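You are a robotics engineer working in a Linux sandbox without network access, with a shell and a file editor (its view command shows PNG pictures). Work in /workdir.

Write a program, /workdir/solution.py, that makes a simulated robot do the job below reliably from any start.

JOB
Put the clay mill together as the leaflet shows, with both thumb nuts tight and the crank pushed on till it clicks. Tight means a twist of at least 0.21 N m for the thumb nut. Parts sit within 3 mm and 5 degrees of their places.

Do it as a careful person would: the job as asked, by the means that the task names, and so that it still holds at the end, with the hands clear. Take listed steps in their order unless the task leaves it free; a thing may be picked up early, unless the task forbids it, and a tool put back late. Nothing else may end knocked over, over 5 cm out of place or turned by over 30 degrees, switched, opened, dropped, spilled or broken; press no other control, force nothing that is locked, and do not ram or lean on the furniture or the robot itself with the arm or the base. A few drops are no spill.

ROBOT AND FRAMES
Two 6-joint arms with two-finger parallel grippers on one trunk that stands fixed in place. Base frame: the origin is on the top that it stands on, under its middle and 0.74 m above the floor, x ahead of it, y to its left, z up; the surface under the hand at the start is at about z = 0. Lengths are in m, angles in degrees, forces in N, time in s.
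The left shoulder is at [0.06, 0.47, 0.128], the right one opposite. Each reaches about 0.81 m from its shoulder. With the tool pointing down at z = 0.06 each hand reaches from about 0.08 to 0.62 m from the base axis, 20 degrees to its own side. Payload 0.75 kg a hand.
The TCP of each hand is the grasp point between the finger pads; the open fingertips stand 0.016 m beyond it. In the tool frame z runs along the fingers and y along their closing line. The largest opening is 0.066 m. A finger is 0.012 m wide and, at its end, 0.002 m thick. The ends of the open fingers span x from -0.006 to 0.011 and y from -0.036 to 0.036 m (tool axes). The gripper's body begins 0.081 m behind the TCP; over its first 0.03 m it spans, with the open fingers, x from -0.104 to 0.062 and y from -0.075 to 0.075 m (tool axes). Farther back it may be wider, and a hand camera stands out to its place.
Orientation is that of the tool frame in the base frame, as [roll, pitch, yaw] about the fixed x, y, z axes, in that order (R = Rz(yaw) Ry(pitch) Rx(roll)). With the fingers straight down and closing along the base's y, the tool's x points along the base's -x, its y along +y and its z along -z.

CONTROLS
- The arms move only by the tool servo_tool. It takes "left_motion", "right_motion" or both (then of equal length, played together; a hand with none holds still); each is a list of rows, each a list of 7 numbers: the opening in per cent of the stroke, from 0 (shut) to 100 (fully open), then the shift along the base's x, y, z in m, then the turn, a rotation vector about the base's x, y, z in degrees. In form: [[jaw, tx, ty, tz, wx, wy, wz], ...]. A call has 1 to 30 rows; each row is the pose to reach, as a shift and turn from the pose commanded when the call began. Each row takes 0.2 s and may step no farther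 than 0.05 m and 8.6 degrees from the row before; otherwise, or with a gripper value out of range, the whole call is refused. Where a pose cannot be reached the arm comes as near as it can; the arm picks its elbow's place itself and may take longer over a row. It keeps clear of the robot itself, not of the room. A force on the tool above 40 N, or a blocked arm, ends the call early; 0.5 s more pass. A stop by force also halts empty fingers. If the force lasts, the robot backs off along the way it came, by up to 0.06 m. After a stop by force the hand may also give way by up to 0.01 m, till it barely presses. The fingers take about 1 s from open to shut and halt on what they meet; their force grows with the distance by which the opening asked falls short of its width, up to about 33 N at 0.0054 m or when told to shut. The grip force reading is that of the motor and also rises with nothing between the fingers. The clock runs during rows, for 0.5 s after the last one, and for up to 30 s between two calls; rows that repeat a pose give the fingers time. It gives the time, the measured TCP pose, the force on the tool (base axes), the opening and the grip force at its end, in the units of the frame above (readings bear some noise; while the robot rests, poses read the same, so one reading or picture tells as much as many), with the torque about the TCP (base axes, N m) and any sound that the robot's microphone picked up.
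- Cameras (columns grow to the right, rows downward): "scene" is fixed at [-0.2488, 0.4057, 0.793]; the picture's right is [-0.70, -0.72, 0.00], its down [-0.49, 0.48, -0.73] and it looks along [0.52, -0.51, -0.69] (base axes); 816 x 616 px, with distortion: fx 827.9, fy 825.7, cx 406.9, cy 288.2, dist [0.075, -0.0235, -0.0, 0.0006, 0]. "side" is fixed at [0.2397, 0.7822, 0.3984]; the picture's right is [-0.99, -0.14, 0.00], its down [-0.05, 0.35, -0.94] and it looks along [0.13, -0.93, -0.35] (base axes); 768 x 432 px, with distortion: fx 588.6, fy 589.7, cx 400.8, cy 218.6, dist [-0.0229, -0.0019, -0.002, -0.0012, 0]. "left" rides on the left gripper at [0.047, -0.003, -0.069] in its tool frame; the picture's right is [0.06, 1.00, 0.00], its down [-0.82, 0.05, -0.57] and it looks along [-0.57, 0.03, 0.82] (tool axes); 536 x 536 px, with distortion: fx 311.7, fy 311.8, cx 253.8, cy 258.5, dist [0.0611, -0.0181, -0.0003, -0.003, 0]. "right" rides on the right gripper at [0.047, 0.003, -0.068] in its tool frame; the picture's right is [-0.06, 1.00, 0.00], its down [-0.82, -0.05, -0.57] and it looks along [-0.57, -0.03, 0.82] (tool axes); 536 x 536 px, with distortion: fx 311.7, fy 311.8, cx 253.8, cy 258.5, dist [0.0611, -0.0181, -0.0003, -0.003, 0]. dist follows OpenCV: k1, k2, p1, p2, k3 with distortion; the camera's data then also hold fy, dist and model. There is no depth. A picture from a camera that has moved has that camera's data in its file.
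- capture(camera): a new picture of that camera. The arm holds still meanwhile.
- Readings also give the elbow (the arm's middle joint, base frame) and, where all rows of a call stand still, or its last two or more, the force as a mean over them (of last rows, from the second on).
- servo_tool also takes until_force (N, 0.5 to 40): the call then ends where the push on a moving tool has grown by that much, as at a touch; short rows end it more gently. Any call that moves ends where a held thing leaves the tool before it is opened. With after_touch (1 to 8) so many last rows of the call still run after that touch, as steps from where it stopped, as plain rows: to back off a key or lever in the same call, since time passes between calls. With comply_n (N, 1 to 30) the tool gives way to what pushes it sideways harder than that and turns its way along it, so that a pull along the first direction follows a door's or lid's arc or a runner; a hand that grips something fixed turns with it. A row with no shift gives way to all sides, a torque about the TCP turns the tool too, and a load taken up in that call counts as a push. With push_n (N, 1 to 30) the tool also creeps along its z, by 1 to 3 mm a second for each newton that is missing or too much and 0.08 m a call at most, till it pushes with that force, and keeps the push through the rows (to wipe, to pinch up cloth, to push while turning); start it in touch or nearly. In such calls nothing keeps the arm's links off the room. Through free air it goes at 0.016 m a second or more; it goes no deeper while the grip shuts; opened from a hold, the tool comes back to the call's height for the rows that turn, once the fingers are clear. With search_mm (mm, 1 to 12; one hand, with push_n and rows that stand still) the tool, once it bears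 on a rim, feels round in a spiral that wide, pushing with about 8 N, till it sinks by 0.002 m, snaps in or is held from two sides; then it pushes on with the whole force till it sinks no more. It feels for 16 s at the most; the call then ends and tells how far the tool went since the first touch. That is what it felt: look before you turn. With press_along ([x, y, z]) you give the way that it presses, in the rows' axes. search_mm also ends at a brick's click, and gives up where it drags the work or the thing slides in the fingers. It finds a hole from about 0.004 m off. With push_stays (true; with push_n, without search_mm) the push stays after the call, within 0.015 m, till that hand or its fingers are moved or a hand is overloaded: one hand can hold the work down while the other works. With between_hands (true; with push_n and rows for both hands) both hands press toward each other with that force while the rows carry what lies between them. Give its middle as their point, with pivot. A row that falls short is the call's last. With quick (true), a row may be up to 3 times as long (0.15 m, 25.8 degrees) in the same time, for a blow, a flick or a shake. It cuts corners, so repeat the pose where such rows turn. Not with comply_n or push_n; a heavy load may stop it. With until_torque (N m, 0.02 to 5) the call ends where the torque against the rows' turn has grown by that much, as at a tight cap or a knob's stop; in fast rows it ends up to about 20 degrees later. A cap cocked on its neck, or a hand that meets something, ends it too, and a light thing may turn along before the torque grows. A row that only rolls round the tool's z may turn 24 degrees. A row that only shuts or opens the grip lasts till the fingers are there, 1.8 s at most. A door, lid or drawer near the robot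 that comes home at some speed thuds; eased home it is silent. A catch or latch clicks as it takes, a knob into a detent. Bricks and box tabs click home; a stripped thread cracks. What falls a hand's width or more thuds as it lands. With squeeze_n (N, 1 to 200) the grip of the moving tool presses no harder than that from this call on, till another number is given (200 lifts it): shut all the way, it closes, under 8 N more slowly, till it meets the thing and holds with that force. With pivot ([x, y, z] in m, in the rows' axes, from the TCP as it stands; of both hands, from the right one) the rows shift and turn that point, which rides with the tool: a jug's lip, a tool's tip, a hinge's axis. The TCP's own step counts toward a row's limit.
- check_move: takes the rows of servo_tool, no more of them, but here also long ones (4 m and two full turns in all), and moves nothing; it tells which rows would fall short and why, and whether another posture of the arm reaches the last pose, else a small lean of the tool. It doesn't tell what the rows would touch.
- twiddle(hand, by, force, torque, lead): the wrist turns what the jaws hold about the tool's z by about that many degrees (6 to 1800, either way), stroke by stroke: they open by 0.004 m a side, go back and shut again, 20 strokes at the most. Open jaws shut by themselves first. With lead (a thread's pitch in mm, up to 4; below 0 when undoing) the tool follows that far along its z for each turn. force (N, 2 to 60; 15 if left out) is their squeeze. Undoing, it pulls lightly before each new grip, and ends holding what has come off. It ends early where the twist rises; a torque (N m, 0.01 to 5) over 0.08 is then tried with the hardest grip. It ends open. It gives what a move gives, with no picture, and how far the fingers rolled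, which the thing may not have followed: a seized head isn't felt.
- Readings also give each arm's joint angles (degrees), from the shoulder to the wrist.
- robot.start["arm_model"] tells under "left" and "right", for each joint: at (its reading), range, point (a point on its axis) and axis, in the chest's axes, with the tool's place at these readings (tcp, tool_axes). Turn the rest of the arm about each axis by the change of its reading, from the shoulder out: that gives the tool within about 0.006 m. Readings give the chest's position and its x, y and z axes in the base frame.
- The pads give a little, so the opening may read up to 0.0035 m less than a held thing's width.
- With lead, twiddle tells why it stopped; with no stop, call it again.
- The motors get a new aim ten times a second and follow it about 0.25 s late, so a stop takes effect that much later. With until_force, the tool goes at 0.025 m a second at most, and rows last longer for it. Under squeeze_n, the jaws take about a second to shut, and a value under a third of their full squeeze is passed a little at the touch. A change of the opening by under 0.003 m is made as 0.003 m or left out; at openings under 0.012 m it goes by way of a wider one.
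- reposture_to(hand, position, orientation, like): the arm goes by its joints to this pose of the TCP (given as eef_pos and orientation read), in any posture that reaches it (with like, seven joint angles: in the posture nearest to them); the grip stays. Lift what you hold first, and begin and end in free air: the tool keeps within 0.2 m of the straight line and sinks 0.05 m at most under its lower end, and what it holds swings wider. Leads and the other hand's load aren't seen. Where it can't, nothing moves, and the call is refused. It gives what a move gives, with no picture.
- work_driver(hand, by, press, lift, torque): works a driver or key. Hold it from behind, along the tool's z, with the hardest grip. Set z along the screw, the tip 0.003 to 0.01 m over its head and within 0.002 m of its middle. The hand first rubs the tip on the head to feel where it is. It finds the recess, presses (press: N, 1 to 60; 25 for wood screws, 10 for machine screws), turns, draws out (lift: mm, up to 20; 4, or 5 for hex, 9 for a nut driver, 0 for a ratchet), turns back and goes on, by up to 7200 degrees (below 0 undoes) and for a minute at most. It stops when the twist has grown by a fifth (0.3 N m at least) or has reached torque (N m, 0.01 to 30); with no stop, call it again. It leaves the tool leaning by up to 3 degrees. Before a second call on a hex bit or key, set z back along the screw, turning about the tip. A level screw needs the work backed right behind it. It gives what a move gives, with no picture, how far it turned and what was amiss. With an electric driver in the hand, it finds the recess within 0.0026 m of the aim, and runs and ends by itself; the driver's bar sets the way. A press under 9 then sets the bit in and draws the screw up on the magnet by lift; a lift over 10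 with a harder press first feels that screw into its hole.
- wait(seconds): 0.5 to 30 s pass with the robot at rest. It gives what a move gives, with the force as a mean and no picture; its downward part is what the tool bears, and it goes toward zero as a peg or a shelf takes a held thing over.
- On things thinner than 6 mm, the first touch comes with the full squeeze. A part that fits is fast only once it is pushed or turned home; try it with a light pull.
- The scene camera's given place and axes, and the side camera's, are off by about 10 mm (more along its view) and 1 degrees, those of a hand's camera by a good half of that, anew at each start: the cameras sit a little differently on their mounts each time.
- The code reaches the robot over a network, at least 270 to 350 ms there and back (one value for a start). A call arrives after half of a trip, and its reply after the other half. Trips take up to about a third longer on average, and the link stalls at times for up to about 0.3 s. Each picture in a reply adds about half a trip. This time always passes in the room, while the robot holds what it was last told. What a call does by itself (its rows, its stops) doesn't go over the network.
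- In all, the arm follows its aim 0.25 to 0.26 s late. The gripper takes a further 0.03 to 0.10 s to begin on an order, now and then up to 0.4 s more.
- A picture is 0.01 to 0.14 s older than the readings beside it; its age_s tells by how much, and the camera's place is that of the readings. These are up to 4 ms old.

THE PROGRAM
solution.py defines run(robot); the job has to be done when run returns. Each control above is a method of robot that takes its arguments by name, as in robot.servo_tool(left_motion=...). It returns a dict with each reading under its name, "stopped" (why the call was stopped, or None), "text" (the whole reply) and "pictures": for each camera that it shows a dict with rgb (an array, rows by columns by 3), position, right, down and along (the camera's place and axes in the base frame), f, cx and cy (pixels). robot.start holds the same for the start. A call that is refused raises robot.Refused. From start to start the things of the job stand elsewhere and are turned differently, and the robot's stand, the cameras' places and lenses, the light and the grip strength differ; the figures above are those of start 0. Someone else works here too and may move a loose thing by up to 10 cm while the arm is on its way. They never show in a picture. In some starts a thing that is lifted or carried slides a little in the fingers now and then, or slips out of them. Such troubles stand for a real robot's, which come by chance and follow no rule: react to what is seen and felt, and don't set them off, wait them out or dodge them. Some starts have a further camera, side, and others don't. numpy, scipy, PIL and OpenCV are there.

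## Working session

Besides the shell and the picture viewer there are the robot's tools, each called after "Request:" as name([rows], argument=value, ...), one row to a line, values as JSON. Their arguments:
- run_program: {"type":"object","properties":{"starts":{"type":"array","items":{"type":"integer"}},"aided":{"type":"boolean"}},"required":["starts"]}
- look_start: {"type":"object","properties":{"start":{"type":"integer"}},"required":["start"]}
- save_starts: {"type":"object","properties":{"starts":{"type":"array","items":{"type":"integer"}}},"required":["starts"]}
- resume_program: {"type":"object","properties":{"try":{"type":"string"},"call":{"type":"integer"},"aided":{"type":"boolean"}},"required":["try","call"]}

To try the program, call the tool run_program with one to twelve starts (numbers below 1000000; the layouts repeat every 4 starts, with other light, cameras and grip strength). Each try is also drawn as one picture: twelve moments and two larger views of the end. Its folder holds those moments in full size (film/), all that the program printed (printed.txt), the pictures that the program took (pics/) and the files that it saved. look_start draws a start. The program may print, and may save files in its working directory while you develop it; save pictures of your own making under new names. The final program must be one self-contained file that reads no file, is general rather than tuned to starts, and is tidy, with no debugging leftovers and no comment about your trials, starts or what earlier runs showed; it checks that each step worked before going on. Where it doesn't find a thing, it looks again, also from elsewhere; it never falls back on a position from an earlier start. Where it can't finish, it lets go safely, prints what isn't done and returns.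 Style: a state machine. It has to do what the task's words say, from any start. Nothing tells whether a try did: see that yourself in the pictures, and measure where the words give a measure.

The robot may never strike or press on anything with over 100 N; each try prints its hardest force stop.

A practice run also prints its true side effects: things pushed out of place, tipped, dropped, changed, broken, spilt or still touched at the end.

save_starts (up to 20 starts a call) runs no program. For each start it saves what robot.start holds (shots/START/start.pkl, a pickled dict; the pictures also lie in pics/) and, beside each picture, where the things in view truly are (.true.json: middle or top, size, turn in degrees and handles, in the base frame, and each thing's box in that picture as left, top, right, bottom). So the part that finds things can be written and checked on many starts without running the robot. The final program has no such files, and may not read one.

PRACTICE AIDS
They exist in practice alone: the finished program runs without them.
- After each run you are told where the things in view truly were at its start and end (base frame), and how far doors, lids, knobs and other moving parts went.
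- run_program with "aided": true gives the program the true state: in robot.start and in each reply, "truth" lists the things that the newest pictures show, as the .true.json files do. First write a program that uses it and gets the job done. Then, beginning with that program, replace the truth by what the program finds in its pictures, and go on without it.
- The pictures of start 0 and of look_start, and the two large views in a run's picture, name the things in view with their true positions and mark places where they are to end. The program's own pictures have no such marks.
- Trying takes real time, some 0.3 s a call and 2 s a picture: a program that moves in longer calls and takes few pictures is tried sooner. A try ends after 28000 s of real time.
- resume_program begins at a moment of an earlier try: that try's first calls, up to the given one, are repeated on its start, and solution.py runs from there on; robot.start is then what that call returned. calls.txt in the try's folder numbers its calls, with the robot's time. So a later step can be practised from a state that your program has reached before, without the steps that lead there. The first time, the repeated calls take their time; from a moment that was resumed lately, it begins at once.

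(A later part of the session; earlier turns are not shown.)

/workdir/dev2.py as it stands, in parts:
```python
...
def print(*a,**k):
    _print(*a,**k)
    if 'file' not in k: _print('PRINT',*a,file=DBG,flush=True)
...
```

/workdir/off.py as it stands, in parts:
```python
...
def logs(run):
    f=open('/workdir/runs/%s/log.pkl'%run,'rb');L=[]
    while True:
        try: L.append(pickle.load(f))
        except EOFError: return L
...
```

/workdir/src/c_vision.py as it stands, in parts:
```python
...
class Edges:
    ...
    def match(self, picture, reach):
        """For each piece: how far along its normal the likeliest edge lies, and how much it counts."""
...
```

Request:
run_program(starts=[20,21,22,23,24,25,26,27], aided=true)

```text
start 20: the program ran to its end; ended at 2713 s after 1247 calls; force stops 0; side effects: none; picture: runs/017_start20/film.png
truly, at the start (base frame, m): brass bearing middle [0.176, 0.042, 0.011], turned -87.0 degrees; middle bearing middle [0.275, 0.046, 0.019], turned -86.0 degrees; top bearing middle [0.222, 0.229, 0.016], turned -65.0 degrees; bridge bar middle [0.407, -0.039, 0.006], turned -61.0 degrees; brass bearing middle [0.252, 0.093, 0.011], turned -103.0 degrees; middle bearing middle [0.202, 0.146, 0.019], turned -111.0 degrees; top bearing middle [0.36, 0.093, 0.016], turned -87.0 degrees; bridge bar middle [0.446, 0.063, 0.006], turned -116.0 degrees; drive roller middle [0.224, -0.4, 0.026], turned 33.0 degrees; top roller middle [0.286, -0.347, 0.026], turned -147.0 degrees; feed guide middle [0.405, -0.466, 0.009], turned -87.0 degrees; thumb nut middle [0.362, 0.146, 0.007], turned -82.0 degrees; thumb nut middle [0.507, 0.219, 0.007], turned -103.0 degrees; crank middle [0.435, -0.275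, 0.01], turned 6.0 degrees; roller rest middle [0.252, -0.369, 0.014], turned -57.0 degrees; pegged heart middle [0.284, 0.401, 0.016], turned -92.0 degrees
truly, at the end (base frame, m): brass bearing middle [0.28, -0.192, 0.061], turned -90.0 degrees; middle bearing middle [0.275, 0.046, 0.019], turned -86.0 degrees; top bearing middle [0.222, 0.229, 0.016], turned -65.0 degrees; bridge bar middle [0.407, -0.039, 0.006], turned -61.0 degrees; brass bearing middle [0.28, -0.028, 0.061], turned -90.0 degrees; middle bearing middle [0.202, 0.146, 0.019], turned -111.0 degrees; top bearing middle [0.36, 0.093, 0.016], turned -87.0 degrees; bridge bar middle [0.446, 0.063, 0.006], turned -116.0 degrees; drive roller middle [0.224, -0.4, 0.026], turned 33.0 degrees; top roller middle [0.286, -0.347, 0.026], turned -147.0 degrees; feed guide middle [0.405, -0.466, 0.009], turned -87.0 degrees; thumb nut middle [0.362, 0.146, 0.007], turned -82.0 degrees; thumb nut middle [0.507, 0.219, 0.007], turned -103.0 degrees; crank middle [0.435, -0.275, 0.01], turned 6.0 degrees; pegged heart middle [0.284, 0.401, 0.016], turned -92.0 degrees; pegged bear middle [0.23, 0.401, 0.016], turned -84.0 degrees
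Setback at drive roller, in SURVEY: it isn't to be seen
Setback at drive roller, in SURVEY: it isn't to be seen
Setback at drive roller, in SURVEY: it isn't to be seen
Setback at drive roller, in SURVEY: it isn't to be seen
Setback at drive roller, in SURVEY: it isn't to be seen
Setback at drive roller, in SURVEY: it isn't to be seen
Setback at drive roller, in SURVEY: it isn't to be seen
Setback at drive roller, in SURVEY: it isn't to be seen
Setback at drive roller, in SURVEY: it isn't to be seen
Setback at drive roller, in SURVEY: it isn't to be seen
Setback at drive roller, in SURVEY: it isn't to be seen
Setback at drive roller, in SURVEY: it isn't to be seen
Setback at drive roller, in SURVEY: it isn't to be seen
Not done: drive roller, middle bearing (right), middle bearing (left), top roller, top bearing (right), top bearing (left), bridge bar (right), bridge bar (left), thumb nut (right), thumb nut (left), feed guide, crank
calls 1247 time 2713.3 cpu 399

start 21: the program ran to its end; ended at 5769 s after 2446 calls; force stops 1, the hardest at 41 N; side effects: none; picture: runs/017_start21/film.png
truly, at the start (base frame, m): brass bearing middle [0.15, 0.116, 0.011], turned -64.0 degrees; middle bearing middle [0.221, 0.222, 0.019], turned -113.0 degrees; top bearing middle [0.286, 0.373, 0.016], turned -80.0 degrees; bridge bar middle [0.412, 0.181, 0.006], turned -65.0 degrees; brass bearing middle [0.279, 0.148, 0.011], turned -116.0 degrees; middle bearing middle [0.296, 0.226, 0.019], turned -101.0 degrees; top bearing middle [0.226, 0.311, 0.016], turned -86.0 degrees; bridge bar middle [0.379, 0.242, 0.006], turned -78.0 degrees; drive roller middle [0.199, -0.317, 0.026], turned -14.0 degrees; top roller middle [0.28, -0.327, 0.026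], turned 166.0 degrees; feed guide middle [0.447, -0.34, 0.009], turned -85.0 degrees; thumb nut middle [0.345, 0.298, 0.007], turned -67.0 degrees; thumb nut middle [0.432, 0.317, 0.007], turned -96.0 degrees; crank middle [0.435, -0.129, 0.01], turned -12.0 degrees; pegged star middle [0.343, 0.501, 0.016], turned -97.0 degrees; minute hand middle [0.446, 0.48, 0.006], turned -90.0 degrees
truly, at the end (base frame, m): brass bearing middle [0.28, -0.092, 0.061], turned -90.0 degrees; middle bearing middle [0.28, -0.092, 0.091], turned 90.0 degrees; top bearing middle [0.28, -0.092, 0.126], turned 90.0 degrees; bridge bar middle [0.28, 0.072, 0.149], turned 90.0 degrees; brass bearing middle [0.28, 0.072, 0.061], turned -90.0 degrees; middle bearing middle [0.28, 0.072, 0.091], turned -90.0 degrees; top bearing middle [0.28, 0.072, 0.126], turned -90.0 degrees; bridge bar middle [0.28, -0.092, 0.149], turned 90.0 degrees; drive roller middle [0.28, -0.02, 0.072], turned 0.0 degrees; top roller middle [0.28, -0.011, 0.11], turned 0.0 degrees; feed guide middle [0.233, -0.01, 0.094], turned 90.0 degrees; thumb nut middle [0.258, -0.092, 0.162], turned 30.0 degrees; thumb nut middle [0.258, 0.072, 0.162], turned 33.0 degrees; crank middle [0.243, -0.164, 0.01], turned 134.0 degrees; pegged heart middle [0.284, 0.501, 0.016], turned -92.0 degrees; pegged bear middle [0.23, 0.501, 0.016], turned -84.0 degrees
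Setback at bridge bar (right), in SET_DOWN: the left arm stopped on its way: stopped in row 11 (left hand): the held thing left the tool; the commanded pose is now the measured one
Setback at feed guide, in INSERT: it doesn't go into its seat
Setback at feed guide, in SET_DOWN: the right arm stopped on its way: stopped in row 11 (right hand): the held thing left the tool; the commanded pose is now the measured one
Setback at feed guide, in INSERT: the right arm stopped on its way: stopped in row 5 (right hand): the force on the tool passed its limit at 41 N (the readings are from after the stop); the commanded pose is now the measured one
Setback at crank, in INSERT: it doesn't go into its seat
Setback at crank, in VERIFY: it isn't in its seat
Setback at crank, in CHOOSE: no hand can take it
Setback at crank, in CHOOSE: no hand can take it
Setback at crank, in SURVEY: it isn't to be seen
Setback at crank, in SURVEY: it isn't to be seen
Setback at crank, in SURVEY: it isn't to be seen
Setback at crank, in SURVEY: it isn't to be seen
Setback at crank, in SURVEY: it isn't to be seen
Setback at crank, in SURVEY: it isn't to be seen
Setback at crank, in SURVEY: it isn't to be seen
Setback at crank, in SURVEY: it isn't to be seen
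Setback at crank, in SURVEY: it isn't to be seen
Not done: crank
calls 2446 time 5769.1 cpu 263

start 22: the program ran to its end; ended at 3530 s after 1373 calls; force stops 0; side effects: none; picture: runs/017_start22/film.png
truly, at the start (base frame, m): brass bearing middle [0.114, 0.137, 0.011], turned -129.0 degrees; middle bearing middle [0.307, 0.167, 0.019], turned -103.0 degrees; top bearing middle [0.165, 0.321, 0.016], turned -93.0 degrees; bridge bar middle [0.419, 0.072, 0.006], turned -55.0 degrees; brass bearing middle [0.192, 0.131, 0.011], turned -111.0 degrees; middle bearing middle [0.211, 0.235, 0.019], turned -104.0 degrees; top bearing middle [0.296, 0.31, 0.016], turned -94.0 degrees; bridge bar middle [0.382, 0.236, 0.006], turned -61.0 degrees; drive roller middle [0.119, -0.24, 0.026], turned 5.0 degrees; top roller middle [0.199, -0.222, 0.026], turned -175.0 degrees; feed guide middle [0.44, -0.34, 0.009], turned -60.0 degrees; thumb nut middle [0.46, 0.203, 0.007], turned -88.0 degrees; thumb nut middle [0.362, 0.369, 0.007], turned -123.0 degrees; crank middle [0.501, -0.158, 0.01], turned 1.0 degrees; pegged star middle [0.343, 0.501, 0.016], turned -97.0 degrees; pegged heart middle [0.284, 0.501, 0.016], turned -92.0 degrees
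truly, at the end (base frame, m): brass bearing middle [0.28, -0.092, 0.061], turned 90.0 degrees; middle bearing middle [0.28, 0.072, 0.091], turned -90.0 degrees; top bearing middle [0.28, 0.072, 0.126], turned -90.0 degrees; bridge bar middle [0.279, 0.072, 0.149], turned -90.0 degrees; brass bearing middle [0.28, 0.072, 0.061], turned -90.0 degrees; middle bearing middle [0.28, -0.092, 0.091], turned 90.0 degrees; top bearing middle [0.28, -0.092, 0.126], turned 90.0 degrees; bridge bar middle [0.28, -0.093, 0.149], turned 90.0 degrees; drive roller middle [0.279, -0.02, 0.072], turned 0.0 degrees; top roller middle [0.28, -0.009, 0.11], turned 180.0 degrees; feed guide middle [0.233, -0.01, 0.094], turned -90.0 degrees; thumb nut middle [0.258, 0.072, 0.162], turned 81.0 degrees; thumb nut middle [0.258, -0.092, 0.162], turned -14.0 degrees; crank middle [0.279, -0.144, 0.049], turned 2.0 degrees; pegged heart middle [0.284, 0.501, 0.016], turned -92.0 degrees; pegged bear middle [0.23, 0.501, 0.016], turned -84.0 degrees
Setback at feed guide, in INSERT: it doesn't go into its seat
The clay mill is put together.
calls 1373 time 3530.2 cpu 166

start 23: the program ran to its end; ended at 3516 s after 1403 calls; force stops 0; side effects: none; picture: runs/017_start23/film.png
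truly, at the start (base frame, m): brass bearing middle [0.123, 0.081, 0.011], turned -116.0 degrees; middle bearing middle [0.22, 0.206, 0.019], turned -116.0 degrees; top bearing middle [0.154, 0.226, 0.016], turned -86.0 degrees; bridge bar middle [0.364, 0.189, 0.006], turned -66.0 degrees; brass bearing middle [0.288, 0.176, 0.011], turned -85.0 degrees; middle bearing middle [0.304, 0.248, 0.019], turned -115.0 degrees; top bearing middle [0.243, 0.344, 0.016], turned -102.0 degrees; bridge bar middle [0.404, 0.267, 0.006], turned -99.0 degrees; drive roller middle [0.246, -0.313, 0.026], turned 1.0 degrees; top roller middle [0.327, -0.302, 0.026], turned -179.0 degrees; feed guide middle [0.401, -0.322, 0.009], turned -89.0 degrees; thumb nut middle [0.458, 0.193, 0.007], turned -81.0 degrees; thumb nut middle [0.474, 0.25, 0.007], turned -59.0 degrees; crank middle [0.454, -0.153, 0.01], turned 20.0 degrees; roller rest middle [0.286, -0.302, 0.014], turned -89.0 degrees; pegged star middle [0.343, 0.501, 0.016], turned -97.0 degrees
truly, at the end (base frame, m): brass bearing middle [0.28, -0.092, 0.061], turned 90.0 degrees; middle bearing middle [0.28, 0.072, 0.091], turned -90.0 degrees; top bearing middle [0.28, -0.092, 0.126], turned 90.0 degrees; bridge bar middle [0.28, 0.072, 0.149], turned -90.0 degrees; brass bearing middle [0.28, 0.072, 0.061], turned -90.0 degrees; middle bearing middle [0.28, -0.092, 0.091], turned 90.0 degrees; top bearing middle [0.28, 0.072, 0.126], turned 90.0 degrees; bridge bar middle [0.28, -0.092, 0.149], turned 90.0 degrees; drive roller middle [0.28, -0.02, 0.072], turned 0.0 degrees; top roller middle [0.28, -0.011, 0.11], turned 0.0 degrees; feed guide middle [0.233, -0.01, 0.094], turned -90.0 degrees; thumb nut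 middle [0.258, -0.092, 0.162], turned 33.0 degrees; thumb nut middle [0.258, 0.072, 0.162], turned -177.0 degrees; crank middle [0.28, -0.144, 0.049], turned 4.0 degrees; pegged heart middle [0.284, 0.501, 0.016], turned -92.0 degrees; pegged bear middle [0.23, 0.501, 0.016], turned -84.0 degrees
Setback at brass bearing (left), in GRASP: the left arm stopped on its way: stopped in row 7 (left hand): the held thing left the tool; the commanded pose is now the measured one
Setback at top bearing (right), in GRASP: the right arm stopped on its way: stopped in row 8 (right hand): the held thing left the tool; the commanded pose is now the measured one
Setback at top bearing (right), in GRASP: the right arm stopped on its way: stopped in row 10 (right hand): the held thing left the tool; the commanded pose is now the measured one
The clay mill is put together.
calls 1403 time 3516.0 cpu 204

start 24: the program ran to its end; ended at 3340 s after 1345 calls; force stops 0; side effects: none; picture: runs/017_start24/film.png
truly, at the start (base frame, m): brass bearing middle [0.176, 0.042, 0.011], turned -87.0 degrees; middle bearing middle [0.275, 0.046, 0.019], turned -86.0 degrees; top bearing middle [0.222, 0.229, 0.016], turned -65.0 degrees; bridge bar middle [0.407, -0.039, 0.006], turned -61.0 degrees; brass bearing middle [0.252, 0.093, 0.011], turned -103.0 degrees; middle bearing middle [0.202, 0.146, 0.019], turned -111.0 degrees; top bearing middle [0.36, 0.093, 0.016], turned -87.0 degrees; bridge bar middle [0.446, 0.063, 0.006], turned -116.0 degrees; drive roller middle [0.224, -0.4, 0.026], turned 33.0 degrees; top roller middle [0.286, -0.347, 0.026], turned -147.0 degrees; feed guide middle [0.405, -0.466, 0.009], turned -87.0 degrees; thumb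 nut middle [0.362, 0.146, 0.007], turned -82.0 degrees; thumb nut middle [0.507, 0.219, 0.007], turned -103.0 degrees; crank middle [0.435, -0.275, 0.01], turned 6.0 degrees; roller rest middle [0.252, -0.369, 0.014], turned -57.0 degrees; pegged heart middle [0.284, 0.401, 0.016], turned -92.0 degrees
truly, at the end (base frame, m): brass bearing middle [0.28, -0.192, 0.061], turned -90.0 degrees; middle bearing middle [0.28, -0.028, 0.091], turned 90.0 degrees; top bearing middle [0.28, -0.028, 0.126], turned 90.0 degrees; bridge bar middle [0.279, -0.193, 0.149], turned -90.0 degrees; brass bearing middle [0.28, -0.028, 0.061], turned -90.0 degrees; middle bearing middle [0.28, -0.192, 0.091], turned 90.0 degrees; top bearing middle [0.28, -0.192, 0.126], turned 90.0 degrees; bridge bar middle [0.28, -0.028, 0.149], turned 90.0 degrees; drive roller middle [0.28, -0.12, 0.072], turned 0.0 degrees; top roller middle [0.28, -0.111, 0.11], turned 180.0 degrees; feed guide middle [0.233, -0.111, 0.094], turned -90.0 degrees; thumb nut middle [0.258, -0.192, 0.162], turned 39.0 degrees; thumb nut middle [0.258, -0.028, 0.162], turned 110.0 degrees; crank middle [0.28, -0.244, 0.049], turned 174.0 degrees; pegged heart middle [0.284, 0.401, 0.016], turned -92.0 degrees; pegged bear middle [0.23, 0.401, 0.016], turned -84.0 degrees
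The clay mill is put together.
calls 1345 time 3339.6 cpu 171

start 25: the program ran to its end; ended at 4036 s after 1553 calls; force stops 0; side effects: none; picture: runs/017_start25/film.png
truly, at the start (base frame, m): brass bearing middle [0.15, 0.116, 0.011], turned -64.0 degrees; middle bearing middle [0.221, 0.222, 0.019], turned -113.0 degrees; top bearing middle [0.286, 0.373, 0.016], turned -80.0 degrees; bridge bar middle [0.412, 0.182, 0.006], turned -65.0 degrees; brass bearing middle [0.279, 0.148, 0.011], turned -116.0 degrees; middle bearing middle [0.296, 0.226, 0.019], turned -101.0 degrees; top bearing middle [0.226, 0.311, 0.016], turned -86.0 degrees; bridge bar middle [0.379, 0.242, 0.006], turned -78.0 degrees; drive roller middle [0.199, -0.317, 0.026], turned -14.0 degrees; top roller middle [0.281, -0.327, 0.026], turned 166.0 degrees; feed guide middle [0.447, -0.34, 0.009], turned -85.0 degrees; thumb nut middle [0.345, 0.298, 0.007], turned -67.0 degrees; thumb nut middle [0.432, 0.317, 0.007], turned -96.0 degrees; crank middle [0.436, -0.129, 0.01], turned -12.0 degrees; pegged star middle [0.343, 0.501, 0.016], turned -97.0 degrees; pegged heart middle [0.284, 0.501, 0.016], turned -92.0 degrees
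truly, at the end (base frame, m): brass bearing middle [0.28, -0.092, 0.061], turned -90.0 degrees; middle bearing middle [0.28, -0.092, 0.091], turned 90.0 degrees; top bearing middle [0.28, -0.092, 0.126], turned 90.0 degrees; bridge bar middle [0.279, 0.073, 0.149], turned -90.0 degrees; brass bearing middle [0.28, 0.072, 0.061], turned -90.0 degrees; middle bearing middle [0.28, 0.072, 0.091], turned -90.0 degrees; top bearing middle [0.28, 0.072, 0.126], turned -90.0 degrees; bridge bar middle [0.279, -0.092, 0.149], turned 90.0 degrees; drive roller middle [0.28, -0.02, 0.072], turned 0.0 degrees; top roller middle [0.28, -0.011, 0.11], turned 0.0 degrees; feed guide middle [0.233, -0.01, 0.094], turned 91.0 degrees; thumb nut middle [0.258, -0.092, 0.162], turned 140.0 degrees; thumb nut middle [0.258, 0.072, 0.162], turned 28.0 degrees; crank middle [0.28, -0.144, 0.049], turned 4.0 degrees; pegged heart middle [0.284, 0.501, 0.016], turned -92.0 degrees; pegged bear middle [0.23, 0.501, 0.016], turned -84.0 degrees
Setback at feed guide, in INSERT: it doesn't go into its seat
Setback at feed guide, in INSERT: it doesn't go into its seat
Setback at feed guide, in INSERT: it doesn't go into its seat
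The clay mill is put together.
calls 1553 time 4036.0 cpu 180

start 26: the program ran to its end; ended at 5076 s after 2084 calls; force stops 2, the hardest at 43 N; side effects: none; picture: runs/017_start26/film.png
truly, at the start (base frame, m): brass bearing middle [0.114, 0.137, 0.011], turned -129.0 degrees; middle bearing middle [0.307, 0.167, 0.019], turned -103.0 degrees; top bearing middle [0.165, 0.321, 0.016], turned -93.0 degrees; bridge bar middle [0.419, 0.072, 0.006], turned -55.0 degrees; brass bearing middle [0.192, 0.131, 0.011], turned -111.0 degrees; middle bearing middle [0.211, 0.235, 0.019], turned -104.0 degrees; top bearing middle [0.296, 0.31, 0.016], turned -94.0 degrees; bridge bar middle [0.382, 0.236, 0.006], turned -61.0 degrees; drive roller middle [0.119, -0.24, 0.026], turned 5.0 degrees; top roller middle [0.199, -0.222, 0.026], turned -175.0 degrees; feed guide middle [0.44, -0.34, 0.009], turned -60.0 degrees; thumb nut middle [0.46, 0.203, 0.007], turned -88.0 degrees; thumb nut middle [0.362, 0.369, 0.007], turned -123.0 degrees; crank middle [0.501, -0.158, 0.01], turned 1.0 degrees; pegged star middle [0.343, 0.501, 0.016], turned -97.0 degrees; pegged heart middle [0.284, 0.501, 0.016], turned -92.0 degrees
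truly, at the end (base frame, m): brass bearing middle [0.28, -0.092, 0.061], turned 90.0 degrees; middle bearing middle [0.28, 0.072, 0.091], turned -90.0 degrees; top bearing middle [0.28, 0.072, 0.126], turned -90.0 degrees; bridge bar middle [0.28, 0.072, 0.149], turned -90.0 degrees; brass bearing middle [0.28, 0.072, 0.061], turned -90.0 degrees; middle bearing middle [0.28, -0.092, 0.091], turned 90.0 degrees; top bearing middle [0.28, -0.092, 0.126], turned 90.0 degrees; bridge bar middle [0.28, -0.093, 0.149], turned 90.0 degrees; drive roller middle [0.28, -0.022, 0.072], turned 0.0 degrees; top roller middle [0.28, -0.011, 0.11], turned -180.0 degrees; feed guide middle [0.189, -0.112, 0.015], turned -90.0 degrees; thumb nut middle [0.258, 0.072, 0.162], turned 59.0 degrees; thumb nut middle [0.258, -0.092, 0.162], turned -41.0 degrees; crank middle [0.501, -0.158, 0.01], turned 1.0 degrees; pegged heart middle [0.284, 0.501, 0.016], turned -92.0 degrees; pegged bear middle [0.23, 0.501, 0.016], turned -84.0 degrees
Setback at feed guide, in INSERT: it doesn't go into its seat
Setback at feed guide, in VERIFY: it isn't in its seat
Setback at feed guide, in GRASP: the fingers don't get down beside it
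Setback at feed guide, in GRASP: the fingers don't get down beside it
Setback at feed guide, in GRASP: the fingers don't get down beside it
Setback at feed guide, in GRASP: the fingers don't get down beside it
Setback at feed guide, in GRASP: the fingers don't get down beside it
Setback at feed guide, in GRASP: the fingers don't get down beside it
Setback at feed guide, in GRASP: the right arm stopped on its way: stopped in row 3 (right hand): the force on the tool passed its limit at 43 N (the readings are from after the stop); the commanded pose is now the measured one
Setback at feed guide, in GRASP: the fingers don't get down beside it
Setback at feed guide, in GRASP: the fingers don't get down beside it
Setback at feed guide, in GRASP: the fingers don't get down beside it
Setback at feed guide, in GRASP: the right arm stopped on its way: stopped in row 4 (right hand): the force on the tool passed its limit at 43 N (the readings are from after the stop); the commanded pose is now the measured one
Not done: feed guide, crank
calls 2084 time 5076.1 cpu 283

start 27: the program ran to its end; ended at 3204 s after 1253 calls; force stops 0; side effects: none; picture: runs/017_start27/film.png
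truly, at the start (base frame, m): brass bearing middle [0.123, 0.081, 0.011], turned -116.0 degrees; middle bearing middle [0.22, 0.206, 0.019], turned -116.0 degrees; top bearing middle [0.154, 0.226, 0.016], turned -86.0 degrees; bridge bar middle [0.364, 0.189, 0.006], turned -66.0 degrees; brass bearing middle [0.288, 0.176, 0.011], turned -85.0 degrees; middle bearing middle [0.304, 0.248, 0.019], turned -115.0 degrees; top bearing middle [0.243, 0.344, 0.016], turned -102.0 degrees; bridge bar middle [0.404, 0.267, 0.006], turned -99.0 degrees; drive roller middle [0.246, -0.313, 0.026], turned 1.0 degrees; top roller middle [0.327, -0.302, 0.026], turned -179.0 degrees; feed guide middle [0.401, -0.322, 0.009], turned -89.0 degrees; thumb nut middle [0.458, 0.193, 0.007], turned -81.0 degrees; thumb nut middle [0.474, 0.25, 0.007], turned -59.0 degrees; crank middle [0.454, -0.153, 0.01], turned 20.0 degrees; roller rest middle [0.286, -0.302, 0.014], turned -89.0 degrees; header sign middle [0.225, -0.695, 0.044], turned 0.0 degrees
truly, at the end (base frame, m): brass bearing middle [0.28, -0.092, 0.061], turned 90.0 degrees; middle bearing middle [0.28, 0.072, 0.091], turned -90.0 degrees; top bearing middle [0.28, 0.072, 0.126], turned -90.0 degrees; bridge bar middle [0.279, 0.072, 0.149], turned -90.0 degrees; brass bearing middle [0.28, 0.072, 0.061], turned -90.0 degrees; middle bearing middle [0.28, -0.092, 0.091], turned 90.0 degrees; top bearing middle [0.28, -0.092, 0.126], turned 90.0 degrees; bridge bar middle [0.281, -0.092, 0.149], turned 90.0 degrees; drive roller middle [0.28, -0.02, 0.072], turned 0.0 degrees; top roller middle [0.281, -0.009, 0.11], turned 0.0 degrees; feed guide middle [0.233, -0.01, 0.094], turned -90.0 degrees; thumb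 nut middle [0.258, -0.092, 0.162], turned 32.0 degrees; thumb nut middle [0.258, 0.072, 0.162], turned -171.0 degrees; crank middle [0.28, -0.144, 0.049], turned 179.0 degrees; pegged heart middle [0.284, 0.501, 0.016], turned -92.0 degrees; pegged bear middle [0.23, 0.501, 0.016], turned -84.0 degrees
The clay mill is put together.
calls 1253 time 3203.8 cpu 149
```

```bash
cd /workdir; grep -m1 "stock" runs/017_start20/debug.txt; grep -E "examine" runs/017_start20/debug.txt | head -12; for s in 21 22 23 24 25 26 27; do echo == $s; grep -E "stock" runs/017_start$s/debug.txt | cut -c1-700; grep examine runs/017_start$s/debug.txt | head -20; done
```

```text
  stock 110s [ 285.38 -109.76] 0.5 missing ['drive roller', 'top roller'] crank [ 440. -275.   10.] 6 0.91; feed gui [ 410. -466.    9.] 4 0.92; top bear [364.  94.  16.] 4 0.97; top bear [223. 229.  16.] 25 0.96; thumb nu [509. 222.   7.] 0 0.93; thumb nu [364. 147.   7.] 0 0.93; middle b [205. 145.  19.] 159 0.90; brass be [180.  41.  11.] 3 0.86; middle b [279.  46.  19.] 3 0.93; brass be [255.  93.  11.] 167 0.83; bridge b [418. -34.   6.] 29 0.82; bridge b [450.  65.   6.] 154 0.82
  examine 3s 194_right top roll [ 293. -348.   26.] 33 0.46 -> top roll [ 292. -347.   26.] 33 0.43
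== 21
  stock 93s [274.41 -12.11] -0.77 missing [] feed gui [ 437. -344.    9.] 4 0.96; crank [ 428. -133.   10.] -12 0.84; top roll [ 271. -329.   26.] 165 0.91; drive ro [ 190. -319.   26.] -14 0.83; top bear [224. 310.  16.] 4 0.96; thumb nu [342. 296.   7.] 0 0.93; middle b [218. 221.  19.] 155 0.92; thumb nu [429. 313.   7.] 0 0.92; middle b [292. 225.  19.] 167 0.90; top bear [284. 371.  16.] 9 0.91; bridge b [374. 240.   6.] 11 0.87; brass be [275. 147.  11.] 152 0.87; brass be [146. 116.  11.] 25 0.85; bridge b [417. 181.   6.] 24 0.81
  examine 12s 694_left bridge b [139.  38.   6.] 119 0.87 -> bridge b [139.  37.   6.] 119 0.74
  examine 1s 1288_right feed gui [ 434. -343.    9.] 4 0.84 -> feed gui [ 433. -343.    9.] 4 0.84
  examine 4s 1769_right crank [ 235. -166.   10.] 133 0.87 UP[-0.  0. -1.] -> crank [ 235. -166.   10.] 133 0.69 UP[-0.  0. -1.]
  examine 5s 1846_right crank [ 235. -166.   10.] 133 0.51 UP[-0.  0. -1.] -> crank [ 235. -166.   10.] 133 0.69 UP[-0.  0. -1.]
== 22
  stock 79s [280.83 -10.82] -0.21 missing ['drive roller'] feed gui [ 441. -341.    9.] 29 0.96; top roll [ 199. -223.   26.] 4 0.94; crank [ 500. -160.   10.] 1 0.83; top bear [166. 322.  16.] 176 0.98; top bear [297. 311.  16.] -4 0.95; middle b [306. 168.  19.] 166 0.92; thumb nu [462. 203.   7.] 0 0.90; bridge b [382. 237.   6.] 28 0.87; middle b [213. 235.  19.] 165 0.86; brass be [193. 131.  11.] 158 0.89; thumb nu [363. 370.   7.] 0 0.83; brass be [114. 137.  11.] 140 0.83; bridge b [420.  71.   6.] 35 0.81
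  examine 5s 155_right drive ro [ 120. -243.   26.] 4 0.65 -> drive ro [ 119. -239.   26.] 5 0.66
== 23
  stock 85s [282.88 -11.15] -0.37 missing [] feed gui [ 404. -323.    9.] 0 0.92; crank [ 457. -156.   10.] 19 0.92; top roll [ 329. -302.   26.] 0 0.87; drive ro [ 249. -313.   26.] 0 0.83; top bear [248. 343.  16.] -12 0.97; top bear [158. 225.  16.] 4 0.96; brass be [126.  81.  11.] 153 0.93; bridge b [408. 263.   6.] -8 0.91; thumb nu [464. 189.   7.] 0 0.91; thumb nu [479. 245.   7.] 0 0.90; bridge b [367. 184.   6.] 24 0.90; middle b [224. 204.  19.] 154 0.92; middle b [308. 245.  19.] 154 0.84; brass be [291. 174.  11.] 4 0.79
  examine 6s 213_left brass be [291. 176.  11.] 3 0.76 -> brass be [292. 177.  11.] 4 0.72
  examine 15s 602_right top bear [143. -44.  16.] 89 0.95 -> top bear [144. -45.  16.] 89 0.93
  examine 16s 665_right top bear [112. -59.  14.] -28 0.95 UP[0. 1. 0.] -> top bear [113. -58.  14.] -28 0.88 UP[0. 1. 0.]
== 24
  stock 82s [ 285.48 -109.96] 0.57 missing ['drive roller'] feed gui [ 411. -466.    9.] 3 0.92; top roll [ 293. -349.   26.] 33 0.92; crank [ 440. -275.   10.] 6 0.91; top bear [365.  93.  16.] 3 0.98; top bear [224. 230.  16.] 25 0.98; middle b [205. 146.  19.] 159 0.93; thumb nu [510. 223.   7.] 0 0.93; thumb nu [364. 148.   7.] 0 0.93; middle b [279.  46.  19.] 4 0.92; brass be [181.  42.  11.] 3 0.89; brass be [256.  94.  11.] -12 0.85; bridge b [450.  64.   6.] 154 0.86; bridge b [411. -38.   6.] 29 0.84
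  examine 5s 193_right drive ro [ 239. -415.   18.] 33 0.40 -> drive ro [ 229. -401.   26.] 33 0.59
== 25
  stock 89s [273.85 -11.52] -0.54 missing [] feed gui [ 437. -343.    9.] 4 0.93; crank [ 428. -132.   10.] -12 0.87; top roll [ 271. -329.   26.] 165 0.87; drive ro [ 191. -318.   26.] -14 0.79; top bear [222. 310.  16.] 3 0.97; top bear [283. 371.  16.] 9 0.96; thumb nu [342. 296.   7.] 0 0.92; thumb nu [429. 314.   7.] 0 0.91; brass be [145. 115.  11.] 25 0.87; brass be [275. 148.  11.] 152 0.87; bridge b [374. 240.   6.] 11 0.85; middle b [293. 225.  19.] -11 0.85; middle b [218. 222.  19.] 156 0.89; bridge b [408. 179.   6.] 24 0.80
== 26
  stock 73s [281.37 -10.39] -0.09 missing ['drive roller'] feed gui [ 440. -341.    9.] 29 0.99; crank [ 502. -159.   10.] 1 0.91; top roll [ 200. -223.   26.] 5 0.88; top bear [166. 322.  16.] 176 0.97; top bear [297. 310.  16.] -4 0.96; middle b [307. 167.  19.] 166 0.94; middle b [213. 235.  19.] 165 0.92; thumb nu [362. 369.   7.] 0 0.91; thumb nu [462. 203.   7.] 1 0.91; bridge b [384. 235.   6.] 28 0.87; brass be [116. 136.  11.] 140 0.86; brass be [193. 131.  11.] 159 0.88; bridge b [421.  72.   6.] 35 0.70
  examine 5s 194_right drive ro [ 118. -241.   26.] 3 0.64 -> drive ro [ 120. -239.   26.] 5 0.61
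  examine 4s 1439_right feed gui [193. -34.   9.] 1 0.53 -> feed gui [192. -38.   9.] 1 0.54
  examine 4s 1503_left feed gui [195. -50.   9.] 0 0.69 -> feed gui [194. -48.   9.] 0 0.55
  examine 4s 1566_left feed gui [198. -57.   9.] 0 0.66 -> feed gui [197. -57.   9.] 0 0.54
  examine 4s 1640_right feed gui [198. -64.   9.] 0 0.66 -> feed gui [196. -65.   9.] -1 0.52
  examine 6s 1711_right feed gui [196. -75.   9.] 0 0.65 -> feed gui [194. -74.   9.] -1 0.52
  examine 5s 1786_right feed gui [195. -79.   9.] 0 0.57 -> feed gui [194. -77.   9.] 0 0.50
  examine 6s 1854_right feed gui [195. -87.   9.] 0 0.63 -> feed gui [192. -86.   9.] 0 0.55
  examine 5s 1928_right feed gui [194. -85.   9.] 0 0.68 -> feed gui [192. -86.   9.] 0 0.52
  examine 6s 2000_right feed gui [196. -96.   9.] 0 0.61 -> feed gui [195. -95.   9.] 0 0.56
  examine 5s 2074_right feed gui [ 192. -105.    9.] 0 0.64 -> feed gui [ 190. -104.    9.] 0 0.58
  examine 5s 2145_right feed gui [ 193. -114.    9.] 0 0.61 -> feed gui [ 190. -113.    9.] 0 0.59
== 27
  stock 79s [282.42 -10.75] -0.22 missing [] feed gui [ 403. -322.    9.] 0 0.93; crank [ 457. -155.   10.] 20 0.90; top roll [ 329. -302.   26.] 0 0.85; drive ro [ 248. -313.   26.] 0 0.84; top bear [248. 339.  16.] -11 0.96; top bear [157. 227.  16.] 3 0.96; thumb nu [464. 189.   7.] 0 0.92; brass be [126.  81.  11.] 153 0.92; thumb nu [479. 245.   7.] 0 0.90; bridge b [408. 263.   6.] -8 0.90; bridge b [367. 184.   6.] 24 0.87; middle b [224. 204.  19.] 153 0.92; brass be [291. 173.  11.] 4 0.81; middle b [307. 245.  19.] 154 0.80
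  examine 7s 201_left brass be [230. 155.  11.] 1 0.86 -> brass be [231. 156.  11.] 1 0.74
```

```bash
cd /workdir; awk '/CHOOSE.*feed guide/{f=1} f' runs/017_start22/debug.txt | cut -c1-200 | head -120
```

```text
CHOOSE n=1082 t=2773 feed guide left
  chose 0.1s right [ 441. -341.    9.] ease 34.86 lean 20.0 yaw 29 w 3 spot []
APPROACH n=1086 t=2783 feed guide right
  again 1160_right GRASP [ 441.31 -339.26    9.  ] 29.86 score 0.67
GRASP n=1089 t=2789 feed guide right
  there 1162_right [ 441.4  -339.19    9.  ] 29.7 support 0.71
  hold 1171_right 0.79 0.35 open 2.2 [ 1.13  0.63 -1.26 -0.33  1.46  0.01]
CARRY n=1100 t=2818 feed guide right
  hold 1177_right 0.68 0.35 open 2.2 [-0.94  0.44  0.95 -0.12  2.53 -0.11]
  sight 0.74 0.22 frame [-0.59  1.11  0.92  0.23  0.07  0.07] off [-19.35  -2.32  27.87  -0.52   0.95   0.07]
INSERT n=1107 t=2837 feed guide right
  hold 1179_right 0.71 0.34 open 2.2 [-1.46  0.1   2.08 -0.01  1.62 -0.1 ]
  sight 0.74 0.23 frame [-0.72  1.29  1.07  0.22 -0.    0.11] off [-18.56   0.22  19.67   0.15  -0.64  -0.58]
  lined (0, 0) [ 0.08  0.08 10.57 -0.15  0.14  0.2 ] [-0.1  0.3 -2.5]
  feed to 3.8 -> 9.45 n 1117 [ 0.98  1.2   9.45  0.6  -0.18  0.13] F [-0.1 -1.1  4.9]
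  hold 1193_right 0.73 0.34 open 2.2 [-1.46  0.12  2.03 -0.37  1.69 -0.18]
  sight 0.81 0.19 frame [-0.45  1.22  3.02  0.32  0.4  -0.32] off [ 0.46  0.33 12.76  0.06 -0.4   0.6 ]
  lined (0, 0) [-0.81  0.49 15.33  0.29  0.07  0.24] [ 0.7  1.4 -0.3]
  feed to 3.8 -> 7.81 n 1131 [ 1.75  3.56  7.81  1.33 -0.87 -0.25] F [0.8 2.7 8.2]
  hold 1207_right 0.71 0.34 open 2.2 [-1.63  0.08  2.31 -0.29  1.37 -0.17]
  sight 0.8 0.2 frame [-0.32  1.13  2.94  0.35  0.48 -0.24] off [-0.37  1.1  12.48  0.01 -0.66 -0.07]
  lined (0.9, 0) [-0.58  0.06 16.17  0.1  -0.14 -0.03] [-1.  -0.6  0. ]
  feed to 3.8 -> 7.39 n 1152 [ 1.67  3.6   7.4   0.84 -0.44  0.04] F [1.3 1.9 5.4]
  hold 1228_right 0.71 0.34 open 2.2 [-1.73  0.11  2.4  -0.41  1.18 -0.19]
  sight 0.8 0.2 frame [-0.25  1.14  3.07  0.35  0.43 -0.3 ] off [ 1.08  1.95 13.72  0.04 -0.33  0.08]
  lined (-0.9, 0) [-1.11  0.04 17.92  0.32  0.01 -0.1 ] [ 0.9 -1.4 -0.6]
  feed to 3.8 -> 6.95 n 1167 [ 0.76  2.96  6.96  0.97 -0.29 -0.04] F [-0.1  4.9  6.1]
  hold 1244_right 0.73 0.34 open 2.2 [-1.73  0.11  2.31 -0.37  1.15 -0.17]
  sight 0.79 0.2 frame [-0.31  1.37  2.82  0.27  0.48 -0.29] off [-0.35  0.52 15.42  0.1  -0.26 -0.09]
  lined (0, 0.9) [ 0.27  1.18 14.9   0.44 -0.06  0.12] [-0.7 -1.6 -1.2]
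  feed to 3.8 -> 7.42 n 1183 [ 1.5   3.47  7.42  0.81 -0.26  0.23] F [2.7 6.5 4.2]
  hold 1260_right 0.69 0.34 open 2.2 [-1.63  0.19  2.01 -0.5   1.29 -0.21]
  sight 0.79 0.2 frame [-0.28  1.21  3.29  0.36  0.37 -0.28] off [ 0.94  3.02 15.78  0.26  0.29  0.38]
  lined (0, -0.9) [ 0.38 -1.28 14.63  0.18  0.1   0.09] [-0.2  0.  -2.5]
  feed to 3.8 -> 7.22 n 1198 [ 2.02  1.68  7.21  1.03 -0.32 -0.  ] F [1.5 4.5 6.8]
PRINT Setback at feed guide, in INSERT: it doesn't go into its seat
RECOVER n=1201 t=3122 feed guide right
SET_DOWN n=1204 t=3127 feed guide right
  hold 1283_right 0.63 0.34 open 2.2 [-2.02 -0.01  3.11  0.2   0.4  -0.03]
  feed to -1.0 -> -2.07 n 1213 [-2.89  1.72 -2.07 -0.05  0.4   0.5 ] F [ 0.2 -0.2 -1.2]
CHOOSE n=1217 t=3159 feed guide right
  chose 0.0s right [ 438. -338.    9.] ease 28.85 lean 20.0 yaw 30 w 3 spot []
APPROACH n=1218 t=3159 feed guide right
  again 1295_right GRASP [ 435.33 -339.72    9.  ] 29.97 score 0.59
GRASP n=1221 t=3162 feed guide right
  there 1298_right [ 436.6  -338.65    9.  ] 30.02 support 0.71
  hold 1305_right 0.77 0.36 open 2.2 [ 1.48  0.63 -1.17 -0.32  1.59  0.02]
CARRY n=1231 t=3186 feed guide right
  hold 1311_right 0.65 0.36 open 2.2 [ 1.56  0.67 -1.44 -0.38  1.96 -0.02]
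  sight 0.75 0.23 frame [-0.45  0.94  1.12  0.19  0.09  0.06] off [-24.32  -1.23  32.96   0.21   0.44   0.32]
INSERT n=1238 t=3205 feed guide right
  hold 1313_right 0.67 0.35 open 2.2 [ 1.91  0.82 -2.22 -0.61  2.51 -0.08]
  sight 0.79 0.19 frame [-0.15  0.97  1.88  0.33  0.49 -0.04] off [-21.86  -1.12  18.28  -0.07   0.12   0.12]
  lined (0, 0) [ 0.44 -0.26 10.91  0.11  0.14 -0.  ] [-1.  -1.4  1.5]
  feed to 3.8 -> 11.05 n 1244 [ 1.74  2.43 11.05  0.55 -0.27  0.4 ] F [0.5 6.1 6.1]
  hold 1322_right 0.7 0.35 open 2.2 [-0.36  0.36  0.13  0.04  2.79 -0.08]
  sight 0.86 0.13 frame [-0.88  1.37  1.4   0.05 -0.07 -0.06] off [ 4.32 -1.   13.91 -0.77  0.95 -0.05]
  lined (0, 0) [-0.03 -0.39 13.47  0.25 -0.04  0.08] [ 0.4  0.6 -1.8]
  feed to 3.8 -> 2.61 n 1261 [ 1.98  0.67  2.62  1.09 -0.44  0.06] F [-0.3  0.6  3.1]
  feed to 0.3 -> 2.35 n 1266 [ 2.05  0.65  2.35  0.99 -0.54  0.02] F [-0.4  0.3  7.7]
RELEASE n=1266 t=3289 feed guide right
VERIFY n=1270 t=3297 feed guide right
  sight 0.84 0.3 frame [-0.46  1.36  1.41 -0.09  0.07 -0.33]
  seat 1345_right [-0.51 -0.43  5.92  0.02 -0.23 -0.16] 0.71 0.58
  sight 0.54 0.07 frame [-0.41  0.85  0.02  0.12 -0.12 -0.24]
  seat 1352_right [ 0.77 -0.86  0.71  0.34  0.35  0.01] 0.83 0.82
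  sight 0.91 0.05 frame [-0.19  0.31  1.52  0.09 -0.04  0.22]
  seat 1356_right [-0.32 -0.59 -0.35 -0.11  0.32 -0.56] 0.92 0.49
CHOOSE n=1282 t=3318 crank right
  chose 0.5s right [ 500. -160.   10.] ease 17.94 lean 0.0 yaw 91 w 19.4 spot []
APPROACH n=1283 t=3318 crank right
  again 1368_right GRASP [ 500.88 -158.77   10.  ] 1.39 score 0.48
GRASP n=1293 t=3338 crank right
  there 1370_right [ 500.45 -158.84   10.  ] 1.47 support 0.9
  hold 1378_right 0.85 0.38 open 18.5 [0.05 0.23 2.08 0.05 2.82 0.12]
CARRY n=1303 t=3364 crank right
  hold 1381_right 0.85 0.38 open 18.5 [-0.02  0.09  2.26 -0.07  3.6   0.32]
  sight 0.93 0.2 frame [-0.26  1.02 -1.03 -0.05  0.09  0.33] off [  0.1  -39.37   7.9    0.15  -0.85  -0.77]
INSERT n=1308 t=3374 crank right
  hold 1384_right 0.85 0.38 open 18.5 [-0.05  0.1   2.06 -0.16  3.15  0.24]
  sight 0.91 0.19 frame [-0.12  0.48 -0.99  0.08  0.08  0.4 ] off [  0.24 -25.32  -0.99   0.22   0.26   0.  ]
  lined (0, 0) [ -0.48 -19.63  -0.62  -0.06   0.54  -0.12] [ 0.1 -0.1 -1.3]
  feed to 10.0 -> 8.96 n 1318 [ 0.12 -8.96  1.07  0.16  0.28 -0.26] F [-1.9 -2.7 -0.4]
  feed to -2.0 -> 0.87 n 1325 [ 0.91 -0.87  1.05 -0.15  0.27  0.39] F [-0.9 -3.7  4.2]
RELEASE n=1325 t=3430 crank right
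VERIFY n=1329 t=3438 crank right
  sight 0.92 0.32 frame [-0.01  0.61  0.1  -0.14  0.11  0.29]
  seat 1405_right [ 0.15  0.21 -0.07  0.18 31.27  0.14] 0.18 0.56
  sight 0.9 0.19 frame [-0.43  0.23 -0.11  0.07 -0.03  0.09]
  seat 1413_right [ 0.2  -2.16  0.12 -0.35 40.51 -1.06] 0.36 1.0
  sight 0.85 0.19 frame [0.08 0.29 0.06 0.4  0.23 0.23]
  seat 1420_right [-0.3  -0.18  0.07 -0.07 13.54 -0.04] 0.18 1.0
CLICK n=1345 t=3468 crank right
   !![1365 servo_tool] ['heard: snap']
  clicked
VERIFY n=1370 t=3523 crank right
  sight 0.95 0.36 frame [-1.37  1.49 -0.2  -0.28  0.34  0.4 ]
  seat 1447_right [-0.98 -3.84  0.63 -0.3  -0.11 -0.71] 0.86 0.52
CHOOSE n=1371 t=3523  right
FINISH n=1371 t=3523  right
PRINT The clay mill is put together.
PRINT calls 1373 time 3530.2 cpu 166
```

```bash
cd /workdir; export OPENBLAS_NUM_THREADS=1; cat > t16.py <<'E'
from off import *
import re
run=sys.argv[1];L=logs(run);T={l[3]:l[2].get('truth',[]) for l in L if l[3]}
on=False;last=None
for line in open('runs/%s/debug.txt'%run):
    if line.startswith('CHOOSE'): on='feed guide' in line
    if not on: continue
    m=re.match(r'  hold (\S+)',line)
    if m: last=m[1];print(line.rstrip(),[(np.array(t['centre'])*1000,t['yaw'],t['tilt'],t['foot_top_z']) for t in T[last] if 'guide' in t['name']])
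    elif line.startswith(('  sight','  lined','  feed','PRINT')): print('     ',line.rstrip()[:150])
E
python t16.py 017_start22 | head -60
```

```text
  hold 1171_right 0.79 0.35 open 2.2 [ 1.13  0.63 -1.26 -0.33  1.46  0.01] [(array([ 440., -340.,   63.]), -61.0, 1, [0.053, 0.073])]
  hold 1177_right 0.68 0.35 open 2.2 [-0.94  0.44  0.95 -0.12  2.53 -0.11] [(array([211., -13., 121.]), -90.0, 2, [0.11, 0.131])]
        sight 0.74 0.22 frame [-0.59  1.11  0.92  0.23  0.07  0.07] off [-19.35  -2.32  27.87  -0.52   0.95   0.07]
  hold 1179_right 0.71 0.34 open 2.2 [-1.46  0.1   2.08 -0.01  1.62 -0.1 ] [(array([211., -10., 113.]), -91.0, 2, [0.103, 0.124])]
        sight 0.74 0.23 frame [-0.72  1.29  1.07  0.22 -0.    0.11] off [-18.56   0.22  19.67   0.15  -0.64  -0.58]
        lined (0, 0) [ 0.08  0.08 10.57 -0.15  0.14  0.2 ] [-0.1  0.3 -2.5]
        feed to 3.8 -> 9.45 n 1117 [ 0.98  1.2   9.45  0.6  -0.18  0.13] F [-0.1 -1.1  4.9]
  hold 1193_right 0.73 0.34 open 2.2 [-1.46  0.12  2.03 -0.37  1.69 -0.18] [(array([230., -10., 109.]), -90.0, 2, [0.098, 0.119])]
        sight 0.81 0.19 frame [-0.45  1.22  3.02  0.32  0.4  -0.32] off [ 0.46  0.33 12.76  0.06 -0.4   0.6 ]
        lined (0, 0) [-0.81  0.49 15.33  0.29  0.07  0.24] [ 0.7  1.4 -0.3]
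        feed to 3.8 -> 7.81 n 1131 [ 1.75  3.56  7.81  1.33 -0.87 -0.25] F [0.8 2.7 8.2]
  hold 1207_right 0.71 0.34 open 2.2 [-1.63  0.08  2.31 -0.29  1.37 -0.17] [(array([230.,  -9., 108.]), -91.0, 2, [0.098, 0.118])]
        sight 0.8 0.2 frame [-0.32  1.13  2.94  0.35  0.48 -0.24] off [-0.37  1.1  12.48  0.01 -0.66 -0.07]
        lined (0.9, 0) [-0.58  0.06 16.17  0.1  -0.14 -0.03] [-1.  -0.6  0. ]
        feed to 3.8 -> 7.39 n 1152 [ 1.67  3.6   7.4   0.84 -0.44  0.04] F [1.3 1.9 5.4]
  hold 1228_right 0.71 0.34 open 2.2 [-1.73  0.11  2.4  -0.41  1.18 -0.19] [(array([231.,  -8., 110.]), -91.0, 1, [0.1, 0.12])]
        sight 0.8 0.2 frame [-0.25  1.14  3.07  0.35  0.43 -0.3 ] off [ 1.08  1.95 13.72  0.04 -0.33  0.08]
        lined (-0.9, 0) [-1.11  0.04 17.92  0.32  0.01 -0.1 ] [ 0.9 -1.4 -0.6]
        feed to 3.8 -> 6.95 n 1167 [ 0.76  2.96  6.96  0.97 -0.29 -0.04] F [-0.1  4.9  6.1]
  hold 1244_right 0.73 0.34 open 2.2 [-1.73  0.11  2.31 -0.37  1.15 -0.17] [(array([230.,  -9., 111.]), -91.0, 1, [0.101, 0.121])]
        sight 0.79 0.2 frame [-0.31  1.37  2.82  0.27  0.48 -0.29] off [-0.35  0.52 15.42  0.1  -0.26 -0.09]
        lined (0, 0.9) [ 0.27  1.18 14.9   0.44 -0.06  0.12] [-0.7 -1.6 -1.2]
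        feed to 3.8 -> 7.42 n 1183 [ 1.5   3.47  7.42  0.81 -0.26  0.23] F [2.7 6.5 4.2]
  hold 1260_right 0.69 0.34 open 2.2 [-1.63  0.19  2.01 -0.5   1.29 -0.21] [(array([231.,  -7., 112.]), -91.0, 1, [0.102, 0.122])]
        sight 0.79 0.2 frame [-0.28  1.21  3.29  0.36  0.37 -0.28] off [ 0.94  3.02 15.78  0.26  0.29  0.38]
        lined (0, -0.9) [ 0.38 -1.28 14.63  0.18  0.1   0.09] [-0.2  0.  -2.5]
        feed to 3.8 -> 7.22 n 1198 [ 2.02  1.68  7.21  1.03 -0.32 -0.  ] F [1.5 4.5 6.8]
      PRINT Setback at feed guide, in INSERT: it doesn't go into its seat
  hold 1283_right 0.63 0.34 open 2.2 [-2.02 -0.01  3.11  0.2   0.4  -0.03] [(array([ 437., -341.,   68.]), -61.0, 2, [0.057, 0.079])]
        feed to -1.0 -> -2.07 n 1213 [-2.89  1.72 -2.07 -0.05  0.4   0.5 ] F [ 0.2 -0.2 -1.2]
  hold 1305_right 0.77 0.36 open 2.2 [ 1.48  0.63 -1.17 -0.32  1.59  0.02] [(array([ 434., -339.,   64.]), -59.0, 0, [0.054, 0.073])]
  hold 1311_right 0.65 0.36 open 2.2 [ 1.56  0.67 -1.44 -0.38  1.96 -0.02] [(array([209., -12., 124.]), -90.0, 2, [0.114, 0.134])]
        sight 0.75 0.23 frame [-0.45  0.94  1.12  0.19  0.09  0.06] off [-24.32  -1.23  32.96   0.21   0.44   0.32]
  hold 1313_right 0.67 0.35 open 2.2 [ 1.91  0.82 -2.22 -0.61  2.51 -0.08] [(array([213., -12., 110.]), -91.0, 2, [0.099, 0.121])]
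        sight 0.79 0.19 frame [-0.15  0.97  1.88  0.33  0.49 -0.04] off [-21.86  -1.12  18.28  -0.07   0.12   0.12]
        lined (0, 0) [ 0.44 -0.26 10.91  0.11  0.14 -0.  ] [-1.  -1.4  1.5]
        feed to 3.8 -> 11.05 n 1244 [ 1.74  2.43 11.05  0.55 -0.27  0.4 ] F [0.5 6.1 6.1]
  hold 1322_right 0.7 0.35 open 2.2 [-0.36  0.36  0.13  0.04  2.79 -0.08] [(array([235., -11., 107.]), -90.0, 2, [0.095, 0.118])]
        sight 0.86 0.13 frame [-0.88  1.37  1.4   0.05 -0.07 -0.06] off [ 4.32 -1.   13.91 -0.77  0.95 -0.05]
        lined (0, 0) [-0.03 -0.39 13.47  0.25 -0.04  0.08] [ 0.4  0.6 -1.8]
        feed to 3.8 -> 2.61 n 1261 [ 1.98  0.67  2.62  1.09 -0.44  0.06] F [-0.3  0.6  3.1]
        feed to 0.3 -> 2.35 n 1266 [ 2.05  0.65  2.35  0.99 -0.54  0.02] F [-0.4  0.3  7.7]
        sight 0.84 0.3 frame [-0.46  1.36  1.41 -0.09  0.07 -0.33]
        sight 0.54 0.07 frame [-0.41  0.85  0.02  0.12 -0.12 -0.24]
        sight 0.91 0.05 frame [-0.19  0.31  1.52  0.09 -0.04  0.22]
```

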